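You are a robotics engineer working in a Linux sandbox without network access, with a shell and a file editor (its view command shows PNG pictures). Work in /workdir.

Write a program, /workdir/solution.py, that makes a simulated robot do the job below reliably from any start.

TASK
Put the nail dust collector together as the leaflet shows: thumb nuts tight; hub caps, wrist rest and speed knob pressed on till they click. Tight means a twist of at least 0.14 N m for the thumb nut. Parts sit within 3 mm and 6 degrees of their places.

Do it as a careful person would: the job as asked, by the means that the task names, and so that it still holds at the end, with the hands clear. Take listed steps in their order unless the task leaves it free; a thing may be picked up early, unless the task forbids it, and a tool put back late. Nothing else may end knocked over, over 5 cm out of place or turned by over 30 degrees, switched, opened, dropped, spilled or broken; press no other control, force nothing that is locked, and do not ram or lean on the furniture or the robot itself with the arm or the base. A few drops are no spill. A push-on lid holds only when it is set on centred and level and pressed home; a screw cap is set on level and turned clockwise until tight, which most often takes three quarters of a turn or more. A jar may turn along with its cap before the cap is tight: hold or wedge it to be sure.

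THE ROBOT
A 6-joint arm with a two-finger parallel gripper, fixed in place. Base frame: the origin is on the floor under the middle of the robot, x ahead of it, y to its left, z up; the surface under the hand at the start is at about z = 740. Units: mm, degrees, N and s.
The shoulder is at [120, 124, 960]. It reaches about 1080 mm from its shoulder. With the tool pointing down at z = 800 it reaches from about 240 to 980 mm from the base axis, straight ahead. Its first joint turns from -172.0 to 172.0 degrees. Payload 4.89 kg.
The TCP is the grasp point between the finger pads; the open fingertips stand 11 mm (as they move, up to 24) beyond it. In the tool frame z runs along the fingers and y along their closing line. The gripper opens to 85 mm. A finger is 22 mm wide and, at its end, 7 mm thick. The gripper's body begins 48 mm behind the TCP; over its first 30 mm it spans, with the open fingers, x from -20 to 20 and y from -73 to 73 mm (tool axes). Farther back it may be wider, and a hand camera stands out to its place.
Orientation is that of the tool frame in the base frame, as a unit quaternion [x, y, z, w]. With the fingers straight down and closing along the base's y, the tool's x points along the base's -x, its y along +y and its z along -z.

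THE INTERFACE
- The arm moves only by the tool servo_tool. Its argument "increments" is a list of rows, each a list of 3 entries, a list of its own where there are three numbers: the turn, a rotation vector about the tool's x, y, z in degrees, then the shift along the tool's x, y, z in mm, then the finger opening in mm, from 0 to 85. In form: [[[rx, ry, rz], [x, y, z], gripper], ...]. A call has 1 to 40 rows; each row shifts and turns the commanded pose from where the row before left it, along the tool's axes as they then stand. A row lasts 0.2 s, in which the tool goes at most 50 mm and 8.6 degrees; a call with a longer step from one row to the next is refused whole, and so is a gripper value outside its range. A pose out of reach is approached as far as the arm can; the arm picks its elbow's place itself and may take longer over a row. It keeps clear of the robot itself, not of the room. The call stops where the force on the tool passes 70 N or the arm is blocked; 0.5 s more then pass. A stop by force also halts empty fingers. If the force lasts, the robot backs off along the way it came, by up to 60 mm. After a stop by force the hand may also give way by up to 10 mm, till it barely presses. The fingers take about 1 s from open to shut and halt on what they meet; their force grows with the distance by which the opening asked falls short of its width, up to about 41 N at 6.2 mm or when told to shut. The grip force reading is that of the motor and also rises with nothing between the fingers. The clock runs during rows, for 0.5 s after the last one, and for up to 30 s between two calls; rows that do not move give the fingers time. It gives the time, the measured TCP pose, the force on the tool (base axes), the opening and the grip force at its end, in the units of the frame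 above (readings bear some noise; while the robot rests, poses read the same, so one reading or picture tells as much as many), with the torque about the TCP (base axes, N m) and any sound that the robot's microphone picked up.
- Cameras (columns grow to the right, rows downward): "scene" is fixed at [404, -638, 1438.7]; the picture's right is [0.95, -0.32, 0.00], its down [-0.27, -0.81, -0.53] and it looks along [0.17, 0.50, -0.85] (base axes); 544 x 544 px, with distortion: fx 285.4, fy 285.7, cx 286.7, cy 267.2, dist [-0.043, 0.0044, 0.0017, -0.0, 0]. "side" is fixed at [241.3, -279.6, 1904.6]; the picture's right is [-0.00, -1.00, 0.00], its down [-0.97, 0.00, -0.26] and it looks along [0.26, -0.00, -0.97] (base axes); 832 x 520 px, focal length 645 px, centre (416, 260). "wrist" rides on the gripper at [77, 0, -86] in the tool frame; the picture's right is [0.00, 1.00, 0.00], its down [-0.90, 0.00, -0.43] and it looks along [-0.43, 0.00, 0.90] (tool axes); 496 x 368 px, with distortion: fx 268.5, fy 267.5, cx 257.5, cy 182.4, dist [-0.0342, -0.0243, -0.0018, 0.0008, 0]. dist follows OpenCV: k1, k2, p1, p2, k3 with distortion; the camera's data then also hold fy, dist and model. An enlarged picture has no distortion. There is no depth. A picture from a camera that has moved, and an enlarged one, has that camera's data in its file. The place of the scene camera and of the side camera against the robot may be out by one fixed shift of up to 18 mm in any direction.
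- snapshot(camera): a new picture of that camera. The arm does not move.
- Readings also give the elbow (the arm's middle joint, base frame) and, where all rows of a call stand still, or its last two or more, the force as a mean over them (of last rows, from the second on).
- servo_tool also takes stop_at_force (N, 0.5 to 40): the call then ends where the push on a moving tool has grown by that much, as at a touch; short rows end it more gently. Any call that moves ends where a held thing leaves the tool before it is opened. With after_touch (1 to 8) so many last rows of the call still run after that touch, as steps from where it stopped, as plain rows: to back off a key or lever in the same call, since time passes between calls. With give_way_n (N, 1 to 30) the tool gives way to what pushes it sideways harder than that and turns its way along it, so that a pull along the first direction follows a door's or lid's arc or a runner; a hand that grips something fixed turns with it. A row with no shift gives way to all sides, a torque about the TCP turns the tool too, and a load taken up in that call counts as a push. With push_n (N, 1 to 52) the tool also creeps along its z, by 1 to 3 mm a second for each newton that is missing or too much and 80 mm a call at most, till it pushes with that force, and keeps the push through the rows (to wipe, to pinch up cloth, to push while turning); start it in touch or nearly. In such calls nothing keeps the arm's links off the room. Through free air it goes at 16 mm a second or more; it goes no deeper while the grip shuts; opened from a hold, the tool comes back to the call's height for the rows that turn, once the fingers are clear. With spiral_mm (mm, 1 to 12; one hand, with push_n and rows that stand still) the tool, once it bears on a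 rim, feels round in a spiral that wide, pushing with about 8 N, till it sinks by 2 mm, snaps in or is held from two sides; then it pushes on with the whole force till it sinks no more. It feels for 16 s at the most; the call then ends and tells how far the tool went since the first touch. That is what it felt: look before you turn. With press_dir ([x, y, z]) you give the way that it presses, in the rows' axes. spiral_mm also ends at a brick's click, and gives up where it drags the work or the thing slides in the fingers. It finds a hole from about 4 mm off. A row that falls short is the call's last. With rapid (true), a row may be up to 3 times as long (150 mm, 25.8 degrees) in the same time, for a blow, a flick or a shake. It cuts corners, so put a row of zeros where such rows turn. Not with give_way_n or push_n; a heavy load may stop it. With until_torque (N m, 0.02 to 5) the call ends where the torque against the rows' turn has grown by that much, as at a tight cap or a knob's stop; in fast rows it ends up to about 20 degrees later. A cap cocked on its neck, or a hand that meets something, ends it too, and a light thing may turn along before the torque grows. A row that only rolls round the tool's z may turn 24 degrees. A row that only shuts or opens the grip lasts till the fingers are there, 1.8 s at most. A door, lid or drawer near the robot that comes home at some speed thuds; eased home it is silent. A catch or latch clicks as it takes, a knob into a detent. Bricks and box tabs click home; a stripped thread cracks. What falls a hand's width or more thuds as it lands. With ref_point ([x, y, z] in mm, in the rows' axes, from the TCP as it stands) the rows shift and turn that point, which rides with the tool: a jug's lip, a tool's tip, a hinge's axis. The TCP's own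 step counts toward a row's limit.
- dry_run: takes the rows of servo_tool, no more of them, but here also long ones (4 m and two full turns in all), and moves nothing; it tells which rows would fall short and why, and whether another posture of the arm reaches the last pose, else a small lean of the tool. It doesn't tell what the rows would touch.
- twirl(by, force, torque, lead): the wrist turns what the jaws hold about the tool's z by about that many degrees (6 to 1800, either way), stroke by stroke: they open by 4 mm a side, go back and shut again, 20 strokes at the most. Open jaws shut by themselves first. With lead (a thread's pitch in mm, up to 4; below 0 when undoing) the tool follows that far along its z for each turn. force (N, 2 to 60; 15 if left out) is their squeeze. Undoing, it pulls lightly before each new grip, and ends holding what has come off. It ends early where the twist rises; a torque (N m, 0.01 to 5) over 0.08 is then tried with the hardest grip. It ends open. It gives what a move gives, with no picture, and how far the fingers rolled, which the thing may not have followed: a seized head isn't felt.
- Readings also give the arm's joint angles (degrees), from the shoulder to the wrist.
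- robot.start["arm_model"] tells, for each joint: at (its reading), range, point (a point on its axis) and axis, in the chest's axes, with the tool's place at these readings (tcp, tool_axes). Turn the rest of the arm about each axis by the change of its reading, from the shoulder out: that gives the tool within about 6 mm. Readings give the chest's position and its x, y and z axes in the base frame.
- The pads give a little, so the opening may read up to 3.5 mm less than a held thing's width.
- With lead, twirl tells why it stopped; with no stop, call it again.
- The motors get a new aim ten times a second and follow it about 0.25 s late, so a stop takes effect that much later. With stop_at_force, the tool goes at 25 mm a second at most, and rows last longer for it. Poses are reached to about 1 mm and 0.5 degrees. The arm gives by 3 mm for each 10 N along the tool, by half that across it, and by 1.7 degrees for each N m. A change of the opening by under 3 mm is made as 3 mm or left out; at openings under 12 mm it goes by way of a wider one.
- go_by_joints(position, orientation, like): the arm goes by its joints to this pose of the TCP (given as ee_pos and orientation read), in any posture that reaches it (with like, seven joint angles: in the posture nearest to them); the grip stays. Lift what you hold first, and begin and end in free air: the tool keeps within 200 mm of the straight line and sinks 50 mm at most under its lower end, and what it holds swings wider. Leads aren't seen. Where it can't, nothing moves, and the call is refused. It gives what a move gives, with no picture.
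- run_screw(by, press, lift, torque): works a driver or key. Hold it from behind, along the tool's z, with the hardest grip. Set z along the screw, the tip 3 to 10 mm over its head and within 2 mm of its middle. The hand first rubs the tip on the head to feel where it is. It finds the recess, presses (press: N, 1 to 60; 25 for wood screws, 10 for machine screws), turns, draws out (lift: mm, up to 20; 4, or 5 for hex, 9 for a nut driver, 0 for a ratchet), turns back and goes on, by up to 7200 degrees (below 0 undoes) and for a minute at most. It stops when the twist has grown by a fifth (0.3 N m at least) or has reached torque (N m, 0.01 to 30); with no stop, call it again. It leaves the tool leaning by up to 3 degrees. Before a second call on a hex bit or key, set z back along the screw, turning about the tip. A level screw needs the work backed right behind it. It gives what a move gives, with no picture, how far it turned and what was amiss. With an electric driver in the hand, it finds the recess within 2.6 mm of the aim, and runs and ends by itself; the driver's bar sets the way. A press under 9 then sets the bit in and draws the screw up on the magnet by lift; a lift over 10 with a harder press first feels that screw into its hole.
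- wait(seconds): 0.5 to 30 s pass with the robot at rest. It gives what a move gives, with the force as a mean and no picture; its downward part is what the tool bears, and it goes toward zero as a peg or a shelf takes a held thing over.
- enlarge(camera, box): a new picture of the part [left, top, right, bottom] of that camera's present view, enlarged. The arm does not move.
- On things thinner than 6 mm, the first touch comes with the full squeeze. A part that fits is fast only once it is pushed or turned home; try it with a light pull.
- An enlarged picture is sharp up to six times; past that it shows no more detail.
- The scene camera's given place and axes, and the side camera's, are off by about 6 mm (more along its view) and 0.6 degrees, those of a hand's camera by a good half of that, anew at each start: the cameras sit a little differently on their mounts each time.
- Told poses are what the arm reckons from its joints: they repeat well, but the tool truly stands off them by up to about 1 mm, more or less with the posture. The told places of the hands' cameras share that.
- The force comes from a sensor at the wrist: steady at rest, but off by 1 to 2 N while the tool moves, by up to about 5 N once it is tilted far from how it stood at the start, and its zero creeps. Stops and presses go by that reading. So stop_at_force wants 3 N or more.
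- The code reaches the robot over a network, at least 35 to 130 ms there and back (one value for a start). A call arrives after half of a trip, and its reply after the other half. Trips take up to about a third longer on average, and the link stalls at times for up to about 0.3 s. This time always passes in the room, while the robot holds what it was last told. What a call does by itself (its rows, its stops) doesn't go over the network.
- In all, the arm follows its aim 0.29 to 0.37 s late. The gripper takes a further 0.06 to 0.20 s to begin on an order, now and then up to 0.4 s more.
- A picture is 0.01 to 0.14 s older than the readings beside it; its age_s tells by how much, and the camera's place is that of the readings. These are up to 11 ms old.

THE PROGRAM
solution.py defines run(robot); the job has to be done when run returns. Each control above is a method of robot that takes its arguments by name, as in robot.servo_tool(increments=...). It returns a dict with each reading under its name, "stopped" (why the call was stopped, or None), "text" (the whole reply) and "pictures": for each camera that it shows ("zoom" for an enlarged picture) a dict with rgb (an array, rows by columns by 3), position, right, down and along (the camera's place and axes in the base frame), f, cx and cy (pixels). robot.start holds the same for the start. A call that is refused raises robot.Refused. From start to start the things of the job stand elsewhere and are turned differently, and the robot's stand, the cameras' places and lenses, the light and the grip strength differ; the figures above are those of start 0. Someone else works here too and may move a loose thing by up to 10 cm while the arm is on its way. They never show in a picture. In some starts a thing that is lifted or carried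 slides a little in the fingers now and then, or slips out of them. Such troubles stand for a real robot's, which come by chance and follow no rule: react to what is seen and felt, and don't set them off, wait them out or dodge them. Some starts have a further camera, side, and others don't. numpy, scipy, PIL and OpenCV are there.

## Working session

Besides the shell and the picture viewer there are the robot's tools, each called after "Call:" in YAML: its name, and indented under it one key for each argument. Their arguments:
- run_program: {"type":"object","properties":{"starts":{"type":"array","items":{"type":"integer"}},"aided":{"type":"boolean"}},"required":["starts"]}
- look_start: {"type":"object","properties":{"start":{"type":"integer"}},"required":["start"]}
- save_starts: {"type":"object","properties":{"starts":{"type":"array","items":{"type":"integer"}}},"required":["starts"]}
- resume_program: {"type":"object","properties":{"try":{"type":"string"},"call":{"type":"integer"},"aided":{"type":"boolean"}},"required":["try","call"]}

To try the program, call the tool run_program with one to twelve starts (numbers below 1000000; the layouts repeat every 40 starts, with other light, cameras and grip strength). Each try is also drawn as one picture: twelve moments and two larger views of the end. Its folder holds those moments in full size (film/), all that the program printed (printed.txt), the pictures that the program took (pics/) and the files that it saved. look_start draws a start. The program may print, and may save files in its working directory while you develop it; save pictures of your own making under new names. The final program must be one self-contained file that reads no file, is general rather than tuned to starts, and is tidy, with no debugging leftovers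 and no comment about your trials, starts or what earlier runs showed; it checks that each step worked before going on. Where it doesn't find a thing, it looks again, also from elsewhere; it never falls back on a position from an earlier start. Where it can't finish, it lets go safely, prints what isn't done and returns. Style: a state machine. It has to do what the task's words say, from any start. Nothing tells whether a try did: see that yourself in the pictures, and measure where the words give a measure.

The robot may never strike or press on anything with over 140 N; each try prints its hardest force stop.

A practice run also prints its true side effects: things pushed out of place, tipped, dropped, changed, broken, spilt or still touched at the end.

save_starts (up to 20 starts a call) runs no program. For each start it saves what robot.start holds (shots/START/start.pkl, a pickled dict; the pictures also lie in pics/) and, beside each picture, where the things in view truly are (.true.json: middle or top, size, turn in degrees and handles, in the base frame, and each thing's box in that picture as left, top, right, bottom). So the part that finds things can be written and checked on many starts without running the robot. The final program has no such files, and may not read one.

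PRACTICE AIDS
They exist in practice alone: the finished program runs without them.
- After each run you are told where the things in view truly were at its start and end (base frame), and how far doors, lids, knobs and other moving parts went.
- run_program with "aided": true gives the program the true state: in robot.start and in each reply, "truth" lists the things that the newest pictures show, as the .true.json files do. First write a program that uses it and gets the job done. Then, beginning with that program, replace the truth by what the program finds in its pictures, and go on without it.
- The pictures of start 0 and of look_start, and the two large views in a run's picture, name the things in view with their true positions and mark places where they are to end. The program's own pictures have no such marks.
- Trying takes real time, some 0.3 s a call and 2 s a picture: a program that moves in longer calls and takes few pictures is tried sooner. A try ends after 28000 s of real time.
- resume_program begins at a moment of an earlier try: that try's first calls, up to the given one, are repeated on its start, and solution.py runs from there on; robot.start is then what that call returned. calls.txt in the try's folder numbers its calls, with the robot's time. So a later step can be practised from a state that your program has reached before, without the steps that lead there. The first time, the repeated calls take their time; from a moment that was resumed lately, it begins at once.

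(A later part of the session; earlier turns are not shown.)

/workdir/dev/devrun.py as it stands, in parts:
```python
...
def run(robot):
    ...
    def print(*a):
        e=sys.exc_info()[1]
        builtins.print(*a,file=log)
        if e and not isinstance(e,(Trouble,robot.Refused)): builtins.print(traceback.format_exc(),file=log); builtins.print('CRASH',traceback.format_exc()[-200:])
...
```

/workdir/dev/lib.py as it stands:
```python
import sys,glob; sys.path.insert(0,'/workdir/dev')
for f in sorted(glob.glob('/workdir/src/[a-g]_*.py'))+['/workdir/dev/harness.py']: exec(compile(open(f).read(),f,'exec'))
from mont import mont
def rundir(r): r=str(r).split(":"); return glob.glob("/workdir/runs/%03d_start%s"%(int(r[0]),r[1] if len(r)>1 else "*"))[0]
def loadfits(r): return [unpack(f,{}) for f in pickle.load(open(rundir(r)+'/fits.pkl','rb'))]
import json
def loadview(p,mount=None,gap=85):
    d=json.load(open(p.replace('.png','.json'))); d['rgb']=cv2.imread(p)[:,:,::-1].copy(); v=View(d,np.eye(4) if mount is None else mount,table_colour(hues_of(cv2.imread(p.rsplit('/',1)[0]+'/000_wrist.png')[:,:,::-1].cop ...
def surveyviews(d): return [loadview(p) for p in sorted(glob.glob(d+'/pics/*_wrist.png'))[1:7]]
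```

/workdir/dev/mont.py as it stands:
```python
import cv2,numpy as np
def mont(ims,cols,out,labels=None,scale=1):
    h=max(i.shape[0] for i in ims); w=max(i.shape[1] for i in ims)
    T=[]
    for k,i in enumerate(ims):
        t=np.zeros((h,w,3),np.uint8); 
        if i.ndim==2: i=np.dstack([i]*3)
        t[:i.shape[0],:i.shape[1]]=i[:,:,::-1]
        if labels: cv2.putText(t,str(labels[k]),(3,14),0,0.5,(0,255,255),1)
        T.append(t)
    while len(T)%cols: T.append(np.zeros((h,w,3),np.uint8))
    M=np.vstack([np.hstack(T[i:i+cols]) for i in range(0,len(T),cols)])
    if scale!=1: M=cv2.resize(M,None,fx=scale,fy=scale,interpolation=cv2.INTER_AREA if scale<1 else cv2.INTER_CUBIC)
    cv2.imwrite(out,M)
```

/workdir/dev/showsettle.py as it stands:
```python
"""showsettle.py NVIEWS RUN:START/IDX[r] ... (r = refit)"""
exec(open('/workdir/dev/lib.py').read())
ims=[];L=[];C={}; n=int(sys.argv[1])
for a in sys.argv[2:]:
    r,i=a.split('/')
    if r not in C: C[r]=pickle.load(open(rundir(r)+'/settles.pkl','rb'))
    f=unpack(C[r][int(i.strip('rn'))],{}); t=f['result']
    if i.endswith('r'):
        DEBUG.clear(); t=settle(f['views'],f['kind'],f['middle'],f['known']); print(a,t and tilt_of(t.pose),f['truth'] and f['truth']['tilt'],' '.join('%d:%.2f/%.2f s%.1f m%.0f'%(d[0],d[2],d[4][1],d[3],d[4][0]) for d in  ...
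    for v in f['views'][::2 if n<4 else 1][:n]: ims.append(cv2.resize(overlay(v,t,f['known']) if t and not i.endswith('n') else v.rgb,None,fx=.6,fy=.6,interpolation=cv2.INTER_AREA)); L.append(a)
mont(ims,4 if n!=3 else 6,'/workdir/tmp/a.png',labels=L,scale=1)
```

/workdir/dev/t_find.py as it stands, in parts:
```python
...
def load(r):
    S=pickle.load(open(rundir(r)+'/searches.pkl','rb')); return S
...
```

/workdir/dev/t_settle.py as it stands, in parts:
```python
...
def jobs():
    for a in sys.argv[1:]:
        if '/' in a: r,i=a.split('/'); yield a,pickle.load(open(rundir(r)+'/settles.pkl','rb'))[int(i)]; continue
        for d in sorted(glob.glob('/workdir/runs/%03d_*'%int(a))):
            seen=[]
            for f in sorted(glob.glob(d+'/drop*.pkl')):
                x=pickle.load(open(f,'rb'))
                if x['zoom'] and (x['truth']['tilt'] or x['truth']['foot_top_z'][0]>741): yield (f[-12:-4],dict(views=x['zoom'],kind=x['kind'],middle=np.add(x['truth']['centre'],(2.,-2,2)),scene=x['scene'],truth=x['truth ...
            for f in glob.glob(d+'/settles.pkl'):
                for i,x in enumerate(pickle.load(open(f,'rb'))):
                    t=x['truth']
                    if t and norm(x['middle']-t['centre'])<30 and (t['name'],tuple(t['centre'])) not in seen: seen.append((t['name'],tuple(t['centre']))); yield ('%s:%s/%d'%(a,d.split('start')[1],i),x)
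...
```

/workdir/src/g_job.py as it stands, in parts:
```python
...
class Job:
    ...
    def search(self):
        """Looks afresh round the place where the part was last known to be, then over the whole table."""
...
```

Call:
run_program:
  starts: [60,61,62,63,64,65,66,67,68,69,70,71]
  aided: true

```text
start 60: the program ran to its end; ended at 1519 s after 446 calls; force stops 0; side effects: none; picture: runs/022_start60/film.png
truly, at the start (base frame, mm): dust collector base middle [626.0, -393.0, 794.0], turned -91.0 degrees; fan motor middle [424.0, -194.0, 766.0], turned -159.0 degrees; fan rotor middle [517.0, -841.0, 749.0], turned -176.0 degrees; fan motor middle [467.0, -390.0, 766.0], turned 165.0 degrees; fan rotor middle [495.0, -628.0, 749.0], turned -1.0 degrees; fan duct middle [725.0, -33.0, 781.0], turned 95.0 degrees; pleated filter middle [593.0, -110.0, 751.0], turned -91.0 degrees; grille middle [748.0, -718.0, 748.0], turned -90.0 degrees; hub cap middle [600.0, -644.0, 746.0], turned -165.0 degrees; hub cap middle [543.0, -702.0, 746.0], turned -91.0 degrees; thumb nut middle [814.0, -432.0, 746.0], turned -170.0 degrees; thumb nut middle [749.0, -466.0, 746.0], turned -22.0 degrees; thumb nut middle [762.0, -370.0, 746.0], turned -64.0 degrees; thumb nut middle [812.0, -558.0, 746.0], turned -140.0 degrees; wrist rest middle [494.0, -165.0, 767.0], turned -94.0 degrees; speed knob middle [583.0, -577.0, 748.0], turned -149.0 degrees
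truly, at the end (base frame, mm): dust collector base middle [626.0, -393.0, 794.0], turned -91.0 degrees; fan motor middle [651.0, -440.0, 778.0], turned 179.0 degrees; fan rotor middle [651.0, -440.0, 787.0], turned -170.0 degrees; fan motor middle [653.0, -347.0, 778.0], turned 179.0 degrees; fan rotor middle [653.0, -348.0, 787.0], turned 30.0 degrees; fan duct middle [652.0, -393.0, 793.0], turned 89.0 degrees; pleated filter middle [653.0, -393.0, 823.0], turned -91.0 degrees; grille middle [653.0, -394.0, 843.0], turned 89.0 degrees; hub cap middle [651.0, -440.0, 803.0], turned -151.0 degrees; hub cap middle [653.0, -347.0, 803.0], turned -65.0 degrees; thumb nut middle [618.0, -502.0, 844.0], turned 143.0 degrees; thumb nut middle [623.0, -284.0, 844.0], turned -48.0 degrees; thumb nut middle [682.0, -503.0, 844.0], turned -134.0 degrees; thumb nut middle [687.0, -285.0, 844.0], turned -102.0 degrees; wrist rest middle [565.0, -366.0, 801.0], turned -91.0 degrees; speed knob middle [563.0, -479.0, 782.0], turned -84.0 degrees
END #446 report left 0 setbacks 1

start 61: the program ran to its end; ended at 1418 s after 415 calls; force stops 0; side effects: none; picture: runs/022_start61/film.png
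truly, at the start (base frame, mm): dust collector base middle [625.0, -385.0, 794.0], turned -88.0 degrees; fan motor middle [407.0, -417.0, 766.0], turned 25.0 degrees; fan rotor middle [457.0, -541.0, 749.0], turned -175.0 degrees; fan motor middle [486.0, -450.0, 766.0], turned -69.0 degrees; fan rotor middle [522.0, -832.0, 749.0], turned -7.0 degrees; fan duct middle [774.0, -32.0, 781.0], turned -84.0 degrees; pleated filter middle [603.0, -137.0, 751.0], turned -82.0 degrees; grille middle [755.0, -792.0, 748.0], turned 151.0 degrees; hub cap middle [436.0, -648.0, 746.0], turned -54.0 degrees; hub cap middle [386.0, -535.0, 746.0], turned 66.0 degrees; thumb nut middle [719.0, -210.0, 746.0], turned -168.0 degrees; thumb nut middle [540.0, -563.0, 746.0], turned -73.0 degrees; thumb nut middle [671.0, -570.0, 746.0], turned 164.0 degrees; thumb nut middle [485.0, -346.0, 746.0], turned 109.0 degrees; wrist rest middle [424.0, -128.0, 767.0], turned -107.0 degrees; speed knob middle [739.0, -642.0, 748.0], turned -64.0 degrees
truly, at the end (base frame, mm): dust collector base middle [624.0, -383.0, 794.0], turned -88.0 degrees; fan motor middle [652.0, -428.0, 778.0], turned 92.0 degrees; fan rotor middle [652.0, -427.0, 787.0], turned -151.0 degrees; fan motor middle [649.0, -336.0, 778.0], turned -88.0 degrees; fan rotor middle [649.0, -336.0, 787.0], turned 10.0 degrees; fan duct middle [650.0, -382.0, 793.0], turned -88.0 degrees; pleated filter middle [651.0, -382.0, 823.0], turned -88.0 degrees; grille middle [650.0, -382.0, 843.0], turned -88.0 degrees; hub cap middle [649.0, -336.0, 803.0], turned -28.0 degrees; hub cap middle [652.0, -428.0, 803.0], turned 84.0 degrees; thumb nut middle [615.0, -274.0, 844.0], turned 141.0 degrees; thumb nut middle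 [679.0, -272.0, 844.0], turned -84.0 degrees; thumb nut middle [623.0, -492.0, 844.0], turned 134.0 degrees; thumb nut middle [687.0, -490.0, 844.0], turned 50.0 degrees; wrist rest middle [562.0, -360.0, 801.0], turned -88.0 degrees; speed knob middle [566.0, -473.0, 782.0], turned -19.0 degrees
END #415 report left 0 setbacks 0

start 62: the program ran to its end; ended at 1801 s after 518 calls; force stops 0; side effects: none; picture: runs/022_start62/film.png
truly, at the start (base frame, mm): dust collector base middle [604.0, -407.0, 794.0], turned -89.0 degrees; fan motor middle [412.0, -463.0, 766.0], turned 93.0 degrees; fan rotor middle [569.0, -620.0, 749.0], turned -76.0 degrees; fan motor middle [424.0, -582.0, 766.0], turned 46.0 degrees; fan rotor middle [438.0, -753.0, 749.0], turned -34.0 degrees; fan duct middle [703.0, -111.0, 781.0], turned -92.0 degrees; pleated filter middle [549.0, -135.0, 751.0], turned -88.0 degrees; grille middle [687.0, -700.0, 748.0], turned -90.0 degrees; hub cap middle [586.0, -747.0, 746.0], turned -103.0 degrees; hub cap middle [389.0, -199.0, 746.0], turned 157.0 degrees; thumb nut middle [744.0, -521.0, 746.0], turned 105.0 degrees; thumb nut middle [781.0, -702.0, 746.0], turned 70.0 degrees; thumb nut middle [785.0, -568.0, 746.0], turned -166.0 degrees; thumb nut middle [424.0, -639.0, 746.0], turned 145.0 degrees; wrist rest middle [455.0, -61.0, 767.0], turned 87.0 degrees; speed knob middle [425.0, -345.0, 748.0], turned -67.0 degrees
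truly, at the end (base frame, mm): dust collector base middle [603.0, -404.0, 794.0], turned -89.0 degrees; fan motor middle [630.0, -450.0, 778.0], turned 91.0 degrees; fan rotor middle [630.0, -449.0, 787.0], turned -71.0 degrees; fan motor middle [629.0, -358.0, 778.0], turned 91.0 degrees; fan rotor middle [629.0, -358.0, 787.0], turned -3.0 degrees; fan duct middle [629.0, -404.0, 793.0], turned -89.0 degrees; pleated filter middle [628.0, -403.0, 823.0], turned -89.0 degrees; grille middle [630.0, -403.0, 843.0], turned -90.0 degrees; hub cap middle [629.0, -358.0, 803.0], turned -87.0 degrees; hub cap middle [630.0, -450.0, 803.0], turned 157.0 degrees; thumb nut middle [599.0, -513.0, 844.0], turned 57.0 degrees; thumb nut middle [660.0, -294.0, 844.0], turned 71.0 degrees; thumb nut middle [596.0, -295.0, 844.0], turned -58.0 degrees; thumb nut middle [663.0, -512.0, 844.0], turned 92.0 degrees; wrist rest middle [541.0, -380.0, 801.0], turned 91.0 degrees; speed knob middle [543.0, -493.0, 782.0], turned -105.0 degrees
END #518 report left 0 setbacks 3

start 63: the program ran to its end; ended at 1489 s after 427 calls; force stops 0; side effects: none; picture: runs/022_start63/film.png
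truly, at the start (base frame, mm): dust collector base middle [737.0, -351.0, 794.0], turned -84.0 degrees; fan motor middle [560.0, -280.0, 766.0], turned 83.0 degrees; fan rotor middle [745.0, -543.0, 749.0], turned -102.0 degrees; fan motor middle [564.0, -405.0, 766.0], turned -95.0 degrees; fan rotor middle [621.0, -717.0, 749.0], turned -135.0 degrees; fan duct middle [887.0, -34.0, 781.0], turned 35.0 degrees; pleated filter middle [673.0, -70.0, 751.0], turned -71.0 degrees; grille middle [848.0, -716.0, 748.0], turned 154.0 degrees; hub cap middle [558.0, -509.0, 746.0], turned 177.0 degrees; hub cap middle [669.0, -539.0, 746.0], turned 128.0 degrees; thumb nut middle [865.0, -576.0, 746.0], turned 140.0 degrees; thumb nut middle [871.0, -331.0, 746.0], turned 166.0 degrees; thumb nut middle [623.0, -547.0, 746.0], turned -1.0 degrees; thumb nut middle [497.0, -571.0, 746.0], turned 132.0 degrees; wrist rest middle [560.0, -66.0, 767.0], turned -89.0 degrees; speed knob middle [567.0, -349.0, 748.0], turned 152.0 degrees
truly, at the end (base frame, mm): dust collector base middle [738.0, -351.0, 794.0], turned -85.0 degrees; fan motor middle [769.0, -394.0, 778.0], turned 95.0 degrees; fan rotor middle [769.0, -394.0, 787.0], turned -96.0 degrees; fan motor middle [761.0, -303.0, 778.0], turned -85.0 degrees; fan rotor middle [760.0, -303.0, 787.0], turned -118.0 degrees; fan duct middle [765.0, -349.0, 793.0], turned 95.0 degrees; pleated filter middle [766.0, -349.0, 823.0], turned -85.0 degrees; grille middle [765.0, -349.0, 843.0], turned -85.0 degrees; hub cap middle [769.0, -394.0, 803.0], turned -165.0 degrees; hub cap middle [761.0, -303.0, 803.0], turned 150.0 degrees; thumb nut middle [786.0, -237.0, 844.0], turned 132.0 degrees; thumb nut middle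 [743.0, -460.0, 844.0], turned 129.0 degrees; thumb nut middle [723.0, -243.0, 844.0], turned -17.0 degrees; thumb nut middle [806.0, -454.0, 844.0], turned 95.0 degrees; wrist rest middle [674.0, -332.0, 801.0], turned -85.0 degrees; speed knob middle [685.0, -444.0, 782.0], turned 89.0 degrees
END #427 report left 0 setbacks 0

start 64: the program ran to its end; ended at 1729 s after 506 calls; force stops 0; side effects: none; picture: runs/022_start64/film.png
truly, at the start (base frame, mm): dust collector base middle [681.0, -283.0, 794.0], turned -108.0 degrees; fan motor middle [851.0, -453.0, 766.0], turned 17.0 degrees; fan rotor middle [602.0, -525.0, 749.0], turned -86.0 degrees; fan motor middle [481.0, -245.0, 766.0], turned -42.0 degrees; fan rotor middle [574.0, -679.0, 749.0], turned -129.0 degrees; fan duct middle [879.0, 35.0, 781.0], turned 178.0 degrees; pleated filter middle [670.0, 87.0, 751.0], turned 74.0 degrees; grille middle [792.0, -624.0, 748.0], turned 96.0 degrees; hub cap middle [512.0, -536.0, 746.0], turned -76.0 degrees; hub cap middle [669.0, -672.0, 746.0], turned -109.0 degrees; thumb nut middle [879.0, -238.0, 746.0], turned 69.0 degrees; thumb nut middle [868.0, -184.0, 746.0], turned 145.0 degrees; thumb nut middle [904.0, -594.0, 746.0], turned 76.0 degrees; thumb nut middle [495.0, -346.0, 746.0], turned 67.0 degrees; wrist rest middle [531.0, -12.0, 767.0], turned -81.0 degrees; speed knob middle [486.0, -440.0, 748.0], turned -164.0 degrees
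truly, at the end (base frame, mm): dust collector base middle [681.0, -281.0, 794.0], turned -108.0 degrees; fan motor middle [720.0, -245.0, 778.0], turned -18.0 degrees; fan rotor middle [693.0, -334.0, 787.0], turned -59.0 degrees; fan motor middle [692.0, -333.0, 778.0], turned -18.0 degrees; fan rotor middle [721.0, -246.0, 787.0], turned -95.0 degrees; fan duct middle [707.0, -289.0, 793.0], turned 72.0 degrees; pleated filter middle [707.0, -290.0, 823.0], turned 72.0 degrees; grille middle [707.0, -288.0, 843.0], turned -108.0 degrees; hub cap middle [692.0, -333.0, 803.0], turned 63.0 degrees; hub cap middle [720.0, -245.0, 803.0], turned -84.0 degrees; thumb nut middle [770.0, -195.0, 844.0], turned 145.0 degrees; thumb nut middle [710.0, -176.0, 844.0], turned 78.0 degrees; thumb nut middle [642.0, -383.0, 844.0], turned 102.0 degrees; thumb nut middle [703.0, -403.0, 844.0], turned 145.0 degrees; wrist rest middle [630.0, -238.0, 801.0], turned -108.0 degrees; speed knob middle [596.0, -346.0, 782.0], turned -99.0 degrees
END #506 report left 0 setbacks 1

start 65: the program ran to its end; ended at 1477 s after 436 calls; force stops 0; side effects: none; picture: runs/022_start65/film.png
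truly, at the start (base frame, mm): dust collector base middle [762.0, -277.0, 794.0], turned -85.0 degrees; fan motor middle [605.0, -73.0, 766.0], turned -16.0 degrees; fan rotor middle [722.0, -464.0, 749.0], turned -85.0 degrees; fan motor middle [587.0, -298.0, 766.0], turned -31.0 degrees; fan rotor middle [581.0, -576.0, 749.0], turned 5.0 degrees; fan duct middle [869.0, -42.0, 781.0], turned 6.0 degrees; pleated filter middle [692.0, 16.0, 751.0], turned -91.0 degrees; grille middle [846.0, -550.0, 748.0], turned -90.0 degrees; hub cap middle [596.0, -503.0, 746.0], turned 125.0 degrees; hub cap middle [607.0, -461.0, 746.0], turned -150.0 degrees; thumb nut middle [881.0, 79.0, 746.0], turned -172.0 degrees; thumb nut middle [810.0, 107.0, 746.0], turned -79.0 degrees; thumb nut middle [930.0, -313.0, 746.0], turned 151.0 degrees; thumb nut middle [750.0, -649.0, 746.0], turned 114.0 degrees; wrist rest middle [575.0, 53.0, 767.0], turned 73.0 degrees; speed knob middle [575.0, -406.0, 748.0], turned 151.0 degrees
truly, at the end (base frame, mm): dust collector base middle [761.0, -277.0, 794.0], turned -85.0 degrees; fan motor middle [793.0, -321.0, 778.0], turned 5.0 degrees; fan rotor middle [784.0, -229.0, 787.0], turned -64.0 degrees; fan motor middle [785.0, -229.0, 778.0], turned 5.0 degrees; fan rotor middle [793.0, -321.0, 787.0], turned 36.0 degrees; fan duct middle [788.0, -274.0, 793.0], turned -85.0 degrees; pleated filter middle [788.0, -275.0, 823.0], turned -85.0 degrees; grille middle [789.0, -275.0, 843.0], turned 95.0 degrees; hub cap middle [785.0, -229.0, 803.0], turned 142.0 degrees; hub cap middle [793.0, -321.0, 803.0], turned -131.0 degrees; thumb nut middle [811.0, -163.0, 844.0], turned 137.0 degrees; thumb nut middle [747.0, -169.0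, 844.0], turned -127.0 degrees; thumb nut middle [830.0, -380.0, 844.0], turned 93.0 degrees; thumb nut middle [766.0, -386.0, 844.0], turned 93.0 degrees; wrist rest middle [698.0, -258.0, 801.0], turned 95.0 degrees; speed knob middle [709.0, -370.0, 782.0], turned 111.0 degrees
END #436 report left 0 setbacks 1

start 66: the program ran to its end; ended at 1455 s after 424 calls; force stops 0; side effects: none; picture: runs/022_start66/film.png
truly, at the start (base frame, mm): dust collector base middle [705.0, -310.0, 794.0], turned -86.0 degrees; fan motor middle [504.0, -490.0, 766.0], turned 15.0 degrees; fan rotor middle [748.0, -681.0, 749.0], turned -52.0 degrees; fan motor middle [521.0, -270.0, 766.0], turned 33.0 degrees; fan rotor middle [623.0, -637.0, 749.0], turned 134.0 degrees; fan duct middle [819.0, -33.0, 781.0], turned -75.0 degrees; pleated filter middle [669.0, -37.0, 751.0], turned -84.0 degrees; grille middle [895.0, -645.0, 748.0], turned -81.0 degrees; hub cap middle [582.0, -277.0, 746.0], turned -52.0 degrees; hub cap middle [897.0, -305.0, 746.0], turned -4.0 degrees; thumb nut middle [840.0, -246.0, 746.0], turned 19.0 degrees; thumb nut middle [764.0, -491.0, 746.0], turned -61.0 degrees; thumb nut middle [577.0, -390.0, 746.0], turned -10.0 degrees; thumb nut middle [841.0, -383.0, 746.0], turned 86.0 degrees; wrist rest middle [528.0, -1.0, 767.0], turned 60.0 degrees; speed knob middle [506.0, -145.0, 748.0], turned 136.0 degrees
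truly, at the end (base frame, mm): dust collector base middle [706.0, -309.0, 794.0], turned -86.0 degrees; fan motor middle [730.0, -262.0, 778.0], turned 4.0 degrees; fan rotor middle [729.0, -262.0, 787.0], turned -32.0 degrees; fan motor middle [735.0, -353.0, 778.0], turned 93.0 degrees; fan rotor middle [735.0, -353.0, 787.0], turned 159.0 degrees; fan duct middle [732.0, -308.0, 793.0], turned -86.0 degrees; pleated filter middle [732.0, -307.0, 823.0], turned -86.0 degrees; grille middle [733.0, -307.0, 843.0], turned 94.0 degrees; hub cap middle [735.0, -353.0, 803.0], turned -53.0 degrees; hub cap middle [730.0, -262.0, 803.0], turned -5.0 degrees; thumb nut middle [694.0, -201.0, 844.0], turned -4.0 degrees; thumb nut middle [758.0, -197.0, 844.0], turned -66.0 degrees; thumb nut middle [771.0, -414.0, 844.0], turned -68.0 degrees; thumb nut middle [707.0, -418.0, 844.0], turned 45.0 degrees; wrist rest middle [643.0, -288.0, 801.0], turned 94.0 degrees; speed knob middle [650.0, -401.0, 782.0], turned 86.0 degrees
END #424 report left 0 setbacks 0

start 67: the program ran to its end; ended at 1521 s after 431 calls; force stops 0; side effects: none; picture: runs/022_start67/film.png
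truly, at the start (base frame, mm): dust collector base middle [704.0, -360.0, 794.0], turned -90.0 degrees; fan motor middle [549.0, -396.0, 766.0], turned 170.0 degrees; fan rotor middle [490.0, -575.0, 749.0], turned -96.0 degrees; fan motor middle [549.0, -473.0, 766.0], turned -1.0 degrees; fan rotor middle [569.0, -703.0, 749.0], turned -1.0 degrees; fan duct middle [862.0, -105.0, 781.0], turned -92.0 degrees; pleated filter middle [694.0, -83.0, 751.0], turned -127.0 degrees; grille middle [838.0, -663.0, 748.0], turned -80.0 degrees; hub cap middle [502.0, -262.0, 746.0], turned 155.0 degrees; hub cap middle [554.0, -224.0, 746.0], turned 177.0 degrees; thumb nut middle [855.0, -430.0, 746.0], turned -25.0 degrees; thumb nut middle [563.0, -301.0, 746.0], turned 147.0 degrees; thumb nut middle [853.0, -270.0, 746.0], turned 141.0 degrees; thumb nut middle [666.0, -562.0, 746.0], turned -22.0 degrees; wrist rest middle [528.0, -106.0, 767.0], turned -117.0 degrees; speed knob middle [657.0, -674.0, 748.0], turned 129.0 degrees
truly, at the end (base frame, mm): dust collector base middle [704.0, -360.0, 794.0], turned -90.0 degrees; fan motor middle [731.0, -407.0, 778.0], turned 180.0 degrees; fan rotor middle [731.0, -407.0, 787.0], turned -82.0 degrees; fan motor middle [731.0, -315.0, 778.0], turned 90.0 degrees; fan rotor middle [731.0, -315.0, 787.0], turned 31.0 degrees; fan duct middle [731.0, -361.0, 793.0], turned -90.0 degrees; pleated filter middle [732.0, -361.0, 823.0], turned -90.0 degrees; grille middle [732.0, -361.0, 843.0], turned -90.0 degrees; hub cap middle [731.0, -407.0, 803.0], turned 159.0 degrees; hub cap middle [731.0, -315.0, 803.0], turned 179.0 degrees; thumb nut middle [699.0, -469.0, 844.0], turned -68.0 degrees; thumb nut middle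 [763.0, -469.0, 844.0], turned 83.0 degrees; thumb nut middle [763.0, -251.0, 844.0], turned 107.0 degrees; thumb nut middle [699.0, -251.0, 844.0], turned -35.0 degrees; wrist rest middle [643.0, -335.0, 801.0], turned -90.0 degrees; speed knob middle [643.0, -448.0, 782.0], turned 136.0 degrees
END #431 report left 0 setbacks 0

start 68: the program ran to its end; ended at 1824 s after 558 calls; force stops 0; side effects: none; picture: runs/022_start68/film.png
truly, at the start (base frame, mm): dust collector base middle [623.0, -410.0, 794.0], turned -90.0 degrees; fan motor middle [454.0, -348.0, 766.0], turned -156.0 degrees; fan rotor middle [576.0, -635.0, 749.0], turned -71.0 degrees; fan motor middle [408.0, -282.0, 766.0], turned -34.0 degrees; fan rotor middle [485.0, -786.0, 749.0], turned -66.0 degrees; fan duct middle [671.0, -107.0, 781.0], turned -86.0 degrees; pleated filter middle [552.0, -161.0, 751.0], turned -89.0 degrees; grille middle [719.0, -715.0, 748.0], turned -101.0 degrees; hub cap middle [468.0, -237.0, 746.0], turned 10.0 degrees; hub cap middle [439.0, -632.0, 746.0], turned 169.0 degrees; thumb nut middle [767.0, -381.0, 746.0], turned -71.0 degrees; thumb nut middle [757.0, -205.0, 746.0], turned -7.0 degrees; thumb nut middle [791.0, -253.0, 746.0], turned -136.0 degrees; thumb nut middle [749.0, -491.0, 746.0], turned -30.0 degrees; wrist rest middle [463.0, -126.0, 767.0], turned -91.0 degrees; speed knob middle [480.0, -506.0, 748.0], turned -168.0 degrees
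truly, at the end (base frame, mm): dust collector base middle [624.0, -409.0, 794.0], turned -90.0 degrees; fan motor middle [651.0, -364.0, 778.0], turned 180.0 degrees; fan rotor middle [650.0, -455.0, 787.0], turned -30.0 degrees; fan motor middle [650.0, -455.0, 778.0], turned 0.0 degrees; fan rotor middle [650.0, -364.0, 787.0], turned -91.0 degrees; fan duct middle [651.0, -410.0, 793.0], turned -90.0 degrees; pleated filter middle [651.0, -410.0, 823.0], turned -90.0 degrees; grille middle [651.0, -410.0, 843.0], turned 90.0 degrees; hub cap middle [650.0, -455.0, 803.0], turned 15.0 degrees; hub cap middle [651.0, -364.0, 803.0], turned -145.0 degrees; thumb nut middle [683.0, -301.0, 844.0], turned -100.0 degrees; thumb nut middle [682.0, -519.0, 844.0], turned -84.0 degrees; thumb nut middle [619.0, -300.0, 844.0], turned -175.0 degrees; thumb nut middle [618.0, -518.0, 844.0], turned -78.0 degrees; wrist rest middle [563.0, -384.0, 801.0], turned -90.0 degrees; speed knob middle [562.0, -497.0, 782.0], turned -172.0 degrees
END #558 report left 0 setbacks 4

start 69: the program ran to its end; ended at 1763 s after 516 calls; force stops 0; side effects: none; picture: runs/022_start69/film.png
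truly, at the start (base frame, mm): dust collector base middle [672.0, -475.0, 794.0], turned -93.0 degrees; fan motor middle [527.0, -413.0, 766.0], turned -13.0 degrees; fan rotor middle [652.0, -671.0, 749.0], turned -94.0 degrees; fan motor middle [480.0, -594.0, 766.0], turned 103.0 degrees; fan rotor middle [602.0, -794.0, 749.0], turned -153.0 degrees; fan duct middle [798.0, -229.0, 781.0], turned -79.0 degrees; pleated filter middle [649.0, -212.0, 751.0], turned -102.0 degrees; grille middle [773.0, -771.0, 748.0], turned -88.0 degrees; hub cap middle [570.0, -705.0, 746.0], turned 52.0 degrees; hub cap middle [507.0, -543.0, 746.0], turned 28.0 degrees; thumb nut middle [839.0, -522.0, 746.0], turned -143.0 degrees; thumb nut middle [813.0, -381.0, 746.0], turned 31.0 degrees; thumb nut middle [506.0, -649.0, 746.0], turned 170.0 degrees; thumb nut middle [891.0, -624.0, 746.0], turned -150.0 degrees; wrist rest middle [521.0, -196.0, 767.0], turned -107.0 degrees; speed knob middle [533.0, -335.0, 748.0], turned -71.0 degrees
truly, at the end (base frame, mm): dust collector base middle [667.0, -467.0, 794.0], turned -94.0 degrees; fan motor middle [690.0, -515.0, 778.0], turned -4.0 degrees; fan rotor middle [696.0, -423.0, 787.0], turned -74.0 degrees; fan motor middle [697.0, -423.0, 778.0], turned 86.0 degrees; fan rotor middle [690.0, -515.0, 787.0], turned -158.0 degrees; fan duct middle [694.0, -469.0, 793.0], turned -94.0 degrees; pleated filter middle [694.0, -469.0, 823.0], turned -94.0 degrees; grille middle [693.0, -470.0, 843.0], turned 86.0 degrees; hub cap middle [697.0, -423.0, 803.0], turned 68.0 degrees; hub cap middle [690.0, -515.0, 803.0], turned 35.0 degrees; thumb nut middle [733.0, -362.0, 844.0], turned -158.0 degrees; thumb nut middle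 [655.0, -576.0, 844.0], turned -23.0 degrees; thumb nut middle [669.0, -358.0, 844.0], turned 171.0 degrees; thumb nut middle [719.0, -580.0, 844.0], turned 163.0 degrees; wrist rest middle [608.0, -438.0, 801.0], turned -94.0 degrees; speed knob middle [600.0, -551.0, 782.0], turned -41.0 degrees
END #516 report left 0 setbacks 2

start 70: the program ran to its end; ended at 1538 s after 460 calls; force stops 0; side effects: none; picture: runs/022_start70/film.png
truly, at the start (base frame, mm): dust collector base middle [682.0, -263.0, 794.0], turned -178.0 degrees; fan motor middle [447.0, -394.0, 766.0], turned 101.0 degrees; fan rotor middle [549.0, -512.0, 749.0], turned -29.0 degrees; fan motor middle [657.0, -485.0, 766.0], turned -79.0 degrees; fan rotor middle [627.0, -730.0, 749.0], turned 43.0 degrees; fan duct middle [736.0, -27.0, 781.0], turned -97.0 degrees; pleated filter middle [602.0, -45.0, 751.0], turned -90.0 degrees; grille middle [862.0, -647.0, 748.0], turned -158.0 degrees; hub cap middle [495.0, -230.0, 746.0], turned 57.0 degrees; hub cap middle [822.0, -424.0, 746.0], turned 85.0 degrees; thumb nut middle [843.0, -217.0, 746.0], turned 136.0 degrees; thumb nut middle [840.0, -268.0, 746.0], turned -165.0 degrees; thumb nut middle [827.0, -508.0, 746.0], turned 3.0 degrees; thumb nut middle [773.0, -490.0, 746.0], turned -150.0 degrees; wrist rest middle [482.0, -24.0, 767.0], turned -118.0 degrees; speed knob middle [760.0, -390.0, 748.0], turned -38.0 degrees
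truly, at the end (base frame, mm): dust collector base middle [681.0, -262.0, 794.0], turned -178.0 degrees; fan motor middle [637.0, -291.0, 778.0], turned 92.0 degrees; fan rotor middle [636.0, -292.0, 787.0], turned -4.0 degrees; fan motor middle [728.0, -288.0, 778.0], turned -89.0 degrees; fan rotor middle [728.0, -288.0, 787.0], turned 68.0 degrees; fan duct middle [682.0, -290.0, 793.0], turned -178.0 degrees; pleated filter middle [682.0, -290.0, 823.0], turned -178.0 degrees; grille middle [683.0, -290.0, 843.0], turned -178.0 degrees; hub cap middle [637.0, -291.0, 803.0], turned 59.0 degrees; hub cap middle [728.0, -288.0, 803.0], turned 85.0 degrees; thumb nut middle [790.0, -254.0, 844.0], turned 112.0 degrees; thumb nut middle [574.0, -325.0, 844.0], turned 105.0 degrees; thumb nut middle [792.0, -318.0, 844.0], turned -14.0 degrees; thumb nut middle [572.0, -261.0, 844.0], turned 179.0 degrees; wrist rest middle [704.0, -201.0, 801.0], turned -178.0 degrees; speed knob middle [592.0, -204.0, 782.0], turned -46.0 degrees
END #460 report left 0 setbacks 1

start 71: the program ran to its end; ended at 1417 s after 400 calls; force stops 0; side effects: none; picture: runs/022_start71/film.png
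truly, at the start (base frame, mm): dust collector base middle [576.0, -421.0, 794.0], turned -177.0 degrees; fan motor middle [507.0, -251.0, 766.0], turned -33.0 degrees; fan rotor middle [497.0, -595.0, 749.0], turned -80.0 degrees; fan motor middle [324.0, -145.0, 766.0], turned -26.0 degrees; fan rotor middle [421.0, -747.0, 749.0], turned -135.0 degrees; fan duct middle [632.0, -85.0, 781.0], turned -90.0 degrees; pleated filter middle [509.0, -79.0, 751.0], turned -92.0 degrees; grille middle [650.0, -686.0, 748.0], turned -81.0 degrees; hub cap middle [590.0, -262.0, 746.0], turned -77.0 degrees; hub cap middle [351.0, -280.0, 746.0], turned 173.0 degrees; thumb nut middle [726.0, -85.0, 746.0], turned 106.0 degrees; thumb nut middle [693.0, -262.0, 746.0], turned 113.0 degrees; thumb nut middle [733.0, -367.0, 746.0], turned 171.0 degrees; thumb nut middle [381.0, -524.0, 746.0], turned 35.0 degrees; wrist rest middle [402.0, -158.0, 767.0], turned -87.0 degrees; speed knob middle [412.0, -578.0, 748.0], turned 144.0 degrees
truly, at the end (base frame, mm): dust collector base middle [577.0, -422.0, 794.0], turned -177.0 degrees; fan motor middle [624.0, -446.0, 778.0], turned 4.0 degrees; fan rotor middle [533.0, -452.0, 787.0], turned -68.0 degrees; fan motor middle [533.0, -452.0, 778.0], turned 4.0 degrees; fan rotor middle [624.0, -446.0, 787.0], turned -105.0 degrees; fan duct middle [578.0, -449.0, 793.0], turned -177.0 degrees; pleated filter middle [579.0, -450.0, 823.0], turned -177.0 degrees; grille middle [578.0, -449.0, 843.0], turned 3.0 degrees; hub cap middle [624.0, -446.0, 803.0], turned -86.0 degrees; hub cap middle [533.0, -452.0, 803.0], turned -179.0 degrees; thumb nut middle [685.0, -411.0, 844.0], turned 54.0 degrees; thumb nut middle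 [689.0, -475.0, 844.0], turned 75.0 degrees; thumb nut middle [468.0, -423.0, 844.0], turned 108.0 degrees; thumb nut middle [471.0, -487.0, 844.0], turned -16.0 degrees; wrist rest middle [598.0, -359.0, 801.0], turned 3.0 degrees; speed knob middle [485.0, -366.0, 782.0], turned 172.0 degrees
END #400 report left 0 setbacks 1
```

```bash
cd /workdir && cat > dev/odd.py <<'E'
"""odd.py RUN: only the unusual lines"""
import sys,glob,re,subprocess
for d in sorted(glob.glob('/workdir/runs/%03d_*'%int(sys.argv[1]))):
    s=d.split('start')[1]; t=subprocess.run(['python','/workdir/dev/short.py','%s:%s'%(sys.argv[1],s)],capture_output=True,text=True).stdout
    t=re.sub(r' \d+:[-0-9.]+/[0-9.]+','',t); t=re.sub(r' n=\d at \[[^]]*\]','',t); t=t.replace('it sank and bears again, or is held from two sides','sank').replace('\n  !! ',' !')
    for l in t.split('\n')[1:]:
        if re.search(r'!(?!The dust)|spiral|pop|HEARD|press_home|tw\d+\(|draw_near',l) and not (len(sys.argv)>2 and '!' not in l):
            l=re.sub(r' mv\[[^]]*\]| ERR\[[^]]*\]| f\d+B? q\S+| t=\d+','',l).replace('|locate |pick |carry |align |insert','..').replace(' |recover |search',' R').replace('<push4  h','<h').replace('push10 spiral','sp').replace('TOUCH ','')
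            print(s,l[:260])
E
python dev/odd.py 22
```

```text
60 #203 grille |locate |pick |set_down lean 30 <the held thing left the tool h33.3> !set_down: the grille slipped out of the fingers R st7/7 !settle0 grille -> tilt 0 z 0 true tilt 0 err [ 0.8 -0.7 0. ] 18s
60 #307 thumb nut .. <h8.2> <sp sank h4.1> <h4.1> |screw height 4.1 tw750 tw750 |release |check
61 #104 fan rotor .. <h22.8> <sp  h-1.5> <h-1.2> |release height -1.2 |check
61 #362 speed knob .. <h9.8> <push10  h9.7> <h9.6> <sp sank h2.1> <h2.1> |press height 2.1 <push30  h-2.6 snap> <h-2.6> |release height -2.6 |check
61 #386 wrist rest .. <h1.2> |press height 1.2 <push30  h-0.1 snap> <h0.0> |release height 0.0 < h pop> |check
61 #406 |revisit |press_home <h> <push30  h snap> <h>
62 #50 fan motor .. <h6.4> <sp sank h0.7> <h0.6> |release height 0.6 |check
62 #70 fan motor .. <h7.4> <sp sank h0.7> <h0.7> |release height 0.7 |check
62 #90 fan rotor .. <h22.5> <sp  h-1.1> <h-0.4> |release height -0.4 |check
62 #110 fan rotor |locate |pick |carry <the held thing left the tool h54.1> !carry: the fan rotor slipped out of the fingers R st12/12 !settle0 fan rotor -> tilt 0 z -0 true tilt 0 err [-0. 0.3 0. ] 49s
62 #208 fan duct |locate |pick |carry <the held thing left the tool h114.1> !carry: the fan duct slipped out of the fingers R st9/9 !settle1 fan duct -> tilt 0 z 0 true tilt 0 err [ 0.2 -0.1 0.5] 30s
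62 #462 wrist rest |locate |pick !pick: the fingers didn't close on the wrist rest (gap 35) R st1/1 !settle2 wrist rest -> tilt 0 z 0 true tilt 0 err [0.4 0.4 0. ] 12s
62 #493 wrist rest .. <h18.3> <push10  h7.7> <h7.9> <sp  h6.6> <h6.7> |press height 6.7 <push30  h6.2> <h5.6 snap> |release height 5.6 |check
63 #90 fan rotor .. <h24.3> <sp sank h0.1> <h0.1> |release height 0.1 |check
63 #186 grille |locate |draw_near <h> <push15  h> |search st7/7 !settle0 grille -> tilt 0 z 0 true tilt 0 err [ 1. -0.8 0. ] 18s
63 #248 thumb nut .. <h8.5> <sp sank h4.4> <h4.4> |screw height 4.4 tw750 tw750 |release |check
64 #108 hub cap |locate |pick |carry <the held thing left the tool h75.2 thud> !carry: the hub cap slipped out of the fingers R st10/11 !settle0 hub cap -> tilt 86 z -1 true tilt 85 err [-1. -1.2 -0.3] 26s st11/11 !settle1 thumb nut -> tilt 0 z -0 true tilt 0 err
64 #168 hub cap |locate |pick |set_down lean 45 <h-49.4> |search st11/11 !settle2 hub cap -> tilt 0 z -0 true tilt 0 err [-0.2 -1.6 0.5] 12s
64 #238 hub cap .. <h6.2> <push10  h6.0> <h6.0> <sp sank h1.2> <h1.1> |press height 1.1 <push30  h-2.8 snap> <h-2.6> |release height -2.6 |check
64 #262 fan duct .. <h3.5> <sp sank h4.0> <h3.9> |release height 0.5 |check
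65 #104 fan rotor |locate !locate: the fan rotor isn't where it was seen R st12/12 !settle0 fan rotor -> tilt 0 z -0 true tilt 0 err [ 1. -0.1 0. ] 38s
65 #259 thumb nut .. <h9.1> <sp sank h3.6> <h3.6> |screw height 3.6 tw750 tw750 |release |check
65 #299 thumb nut .. <h8.1> <sp sank h3.3> <h3.2> |screw height 3.2 tw750 tw750 |release |check
66 #188 grille |locate |draw_near <h> <push15  h> |search st7/7 !settle0 grille -> tilt 0 z 0 true tilt 0 err [0.4 0.5 0. ] 23s
67 #62 fan rotor .. <h23.1> <sp  h-0.3> <h0.2> |release height 0.2 |check
67 #100 hub cap .. <h6.3> <push10  h6.1> <h6.0> <sp sank h1.1> <h1.0> |press height 1.0 <push30  h-3.3 snap> <h-3.2> |release height -3.2 |check
67 #146 fan duct .. <h3.5> <sp sank h-0.3> <h-0.3> |release height -0.3 |check
67 #184 grille |locate |draw_near <h> <push15  h> |search st7/7 !settle0 grille -> tilt 0 z 0 true tilt 0 err [1.1 0.3 0. ] 19s
67 #228 grille .. <h12.8> <sp sank h-0.5> <h-0.5> |release height -0.5 |check
67 #248 thumb nut .. <h8.0> <sp sank h3.3> <h3.3> |screw height 3.3 tw750 tw750 |release |check
67 #402 wrist rest |revisit |press_home <h> <push30  h snap> <h>
68 #80 fan rotor |locate |pick |carry <the held thing left the tool h109.2> !carry: the fan rotor slipped out of the fingers R st11/12 !settle0 fan rotor -> tilt 22 z 0 true tilt 22 err [-0.4 -0.2 -0.3] 55s
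68 #116 fan rotor |locate |pick |set_down lean 0 <h-38.1> |search st12/12 !settle1 fan rotor -> tilt 0 z -0 true tilt 0 err [-0.4 0.5 0. ] 36s
68 #261 grille |locate |pick |carry <the held thing left the tool h5.8> !carry: the grille slipped out of the fingers R st7/7 !settle2 grille -> tilt 0 z 0 true tilt 0 err [ 0.7 -0.1 0. ] 7s
68 #297 grille .. <h12.6> <sp sank h5.6> <h5.6> |align |insert <h12.1> <sp sank h5.2> <h5.2> !insert: the grille doesn't go in |recover |set_down lean 0
68 #479 speed knob |locate |pick |carry <the held thing left the tool h40.1> !carry: the speed knob slipped out of the fingers R st2/2 !settle3 speed knob -> tilt 0 z -0 true tilt 0 err [-0.2 0.7 0. ] 7s
69 #60 fan motor .. <h6.7> <sp sank h0.7> <h0.6> |release height 0.6 |check
69 #98 fan rotor .. <h23.2> <sp sank h-0.1> <h-0.7> |release height -0.7 |check
69 #136 hub cap .. <h6.0> <push10  h5.8> <h5.7> <sp  h1.3> <h1.7> |press height 1.7 <push30  h-3.5 snap> <h-3.3> |release height -3.3 |check
69 #161 hub cap .. <h6.2> <push10  h6.1> <h6.1> <sp  h1.4> <h2.3> |press height 2.3 <push30  h-2.3 snap> <h-2.0> |release height -2.0 |check
69 #222 grille |locate |draw_near <h> <push15  h> |search st7/7 !settle0 grille -> tilt 0 z 0 true tilt 0 err [ 1.4 -1.1 0. ] 7s
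69 #268 grille |locate |pick |carry <the held thing left the tool h3.6> !carry: the grille slipped out of the fingers R st7/7 !settle1 grille -> tilt 0 z 0 true tilt 0 err [ 0.8 -0.5 0. ] 6s
69 #304 grille .. <h6.6> <sp sank h-0.6> <h-0.6> |release height -0.6 |check
69 #362 thumb nut .. <h7.6> <sp sank h3.1> <h3.1> |screw height 3.1 tw750 tw750 |release |check
69 #478 wrist rest .. <h10.2> <push10  h1.2> <h1.2> |press height 1.2 <push30  h-0.4 snap> <h-0.4> |release height -0.4 |check !check: the wrist rest doesn't sit in its place R
70 #280 thumb nut .. <h8.4> <sp sank h4.0> <h4.0> |screw height 4.0 tw750 tw750 |release |check
70 #301 thumb nut .. <h7.9> <sp sank h4.0> <h4.0> |screw height 4.0 tw750 tw750 |release |check
70 #378 speed knob |locate |pick <the held thing left the tool h-13.4> !pick: the speed knob slipped out of the fingers R st2/2 !settle0 speed knob -> tilt 0 z -0 true tilt 0 err [1.1 0.6 0. ] 5s
70 #435 wrist rest .. <h11.3> <push10  h11.0> <h11.0> <sp sank h1.5> <h1.4> |press height 1.4 <push30  h0.2 snap> <h0.2> |release height 0.2 |check
71 #26 fan motor |locate |pick !pick: the fingers didn't close on the fan motor (gap 22) R st15/15 !settle0 fan motor -> tilt 0 z 0 true tilt 0 err [ 0.7 -0.9 0. ] 15s
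71 #51 fan motor .. <h7.6> <sp sank h0.9> <h0.9> |release height 0.9 |check
71 #219 thumb nut .. <h8.7> <sp sank h4.0> <h3.9> |screw height 3.9 tw750 tw750 |release |check
71 #259 thumb nut .. <h7.2> <sp sank h3.2> <h3.2> |screw height 3.2 tw750 tw750 |release |check
71 #375 wrist rest .. <h11.7> <push10  h11.7> <h11.7> <sp sank h1.1> <h1.0> |press height 1.0 <push30  h-0.5 snap> <h-0.5> |release height -0.5 |check
```

```bash
cd /workdir && python dev/short.py 20:4 318 | cut -c1-230 | head -20; python dev/showsettle.py 4 20:4/6 20:4/10n
```

```text
 |search
  !! CHAOS SKIP speed knob
#318 wrist rest t=703 |locate |pick |carry
  !! CHAOS late wrist rest
  !! carry: dropped |recover |search st0/1
  !! settle6 wrist rest n=6 at [ 405. -221. 773.] -> tilt 179 z -1 true tilt 180 err [-0.2 0.2 -0.1] 180:0.65/0.82 0:0.19/0.01 10s
#354 wrist rest t=781 |locate f28 q.63 ERR[1 -0.3 -0.1 y0.8 t180] |pick g(150 45 63 1.2 30)
  !! pick: the fingers didn't close on the wrist rest |recover |search st0/1
  !! settle7 wrist rest n=5 at [ 387. -218. 768.] -> tilt 178 z -1 true tilt 180 err [ 0.4 0.1 -0.7] 180:0.53/0.77 90:0.28/0.22 9s
#385 wrist rest t=861 |locate ERR[1.4 -1.3 -0.7 y1.2 t180] |pick g(150 45 63 1.4 30)
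  !! pick: the fingers didn't close on the wrist rest |recover |search st0/1
  !! settle8 wrist rest n=5 at [ 387. -218. 768.] -> tilt 178 z -1 no truth 180:0.54/0.79 0:0.10/0.02 9s
#416 wrist rest t=941 |locate f30 q.56 |pick g(150 45 63 1.3 30)
  !! pick: the fingers didn't close on the wrist rest |recover |search st0/1
  !! settle9 wrist rest n=5 at [ 387. -218. 769.] -> tilt 178 z -1 no truth 180:0.55/0.78 0:0.13/0.01 6s
#447 wrist rest t=1019 |locate |pick g(150 45 63 1.3 30)
  !! pick: the fingers didn't close on the wrist rest |recover |search st0/1
  !! settle10 wrist rest n=5 at [ 387. -218. 768.] -> tilt 178 z -1 true tilt 180 err [ 0.1 0.6 -0.6] 180:0.54/0.78 90:0.26/0.21 10s
#478 wrist rest t=1096 |locate ERR[1.3 -0.6 -0.6 y0.9 t180] |pick g(150 45 63 1.3 30)
  !! pick: the fingers didn't close on the wrist rest |recover |search
```

View /workdir/tmp/a.png

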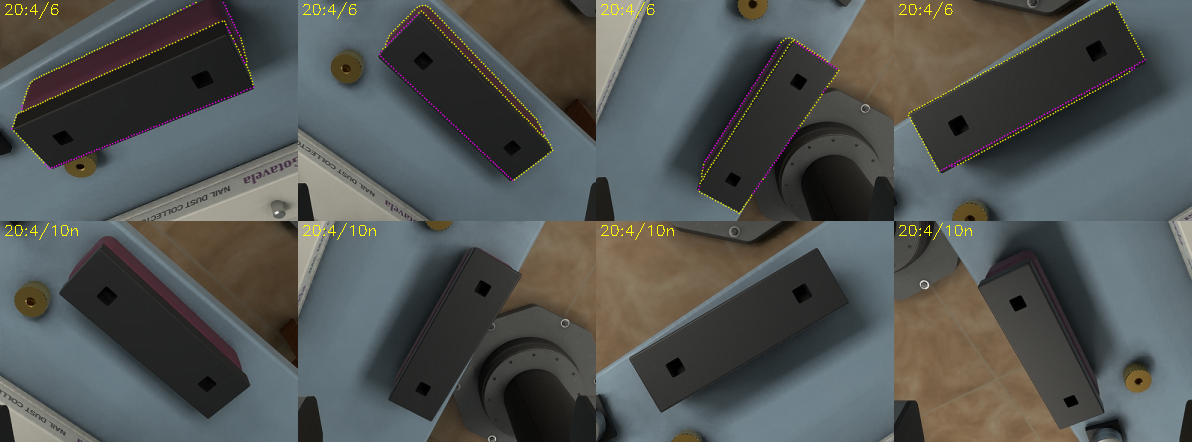

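```bash
cd /workdir && grep -n -A6 "^#359\|^#358" runs/020_start4/log.txt | cut -c1-200 | head -12; sed -n 357,364p runs/020_start4/calls.txt | cut -c1-200; python - <<'E'
exec(open('/workdir/dev/lib.py').read())
P=pickle.load(open(rundir('20:4')+'/points.pkl','rb'))
for k,v in P.items():
    if 354<k[0]<400 and k[1] in('recover',): print(k,{a:b for a,b in v['readings'].items() if a in('finger_gap','grip_force','contact_force','torque','ee_pos','stopped')})
E
```

```text
162:#358 pick wrist rest t=799 real=527  
163-   grasp lean 150 width 45 open 63 flaw 1.2 hand lean 30
164-   #359 servo_tool {'stop_at_force': 6} z=770.2 F=[1.8, -1.5, -0.9] T=[0.1, 0.21, -0.07] gap=63.2 stop= {}
165-pick: the fingers didn't close on the wrist rest
166-#360 recover wrist rest t=808 real=531  
167-#362 search wrist rest t=812 real=532  
168-   stock 0 of 1
357 797.2 s enlarge
358 798.8 s servo_tool
359 806.3 s servo_tool
360 807.9 s servo_tool
361 809.1 s servo_tool
362 811.6 s servo_tool
363 813.0 s servo_tool
364 816.0 s servo_tool
(360, 'recover') {'stopped': None, 'ee_pos': [382.2, -215.4, 770.2], 'contact_force': [2.3, -1.8, -0.7], 'torque': [0.02, 0.27, -0.09], 'finger_gap': 49.2, 'grip_force': 35.2}
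(391, 'recover') {'stopped': None, 'ee_pos': [382.2, -215.9, 770.3], 'contact_force': [1.8, -1.4, -0.6], 'torque': [0.09, 0.26, -0.08], 'finger_gap': 49.2, 'grip_force': 35.5}
```

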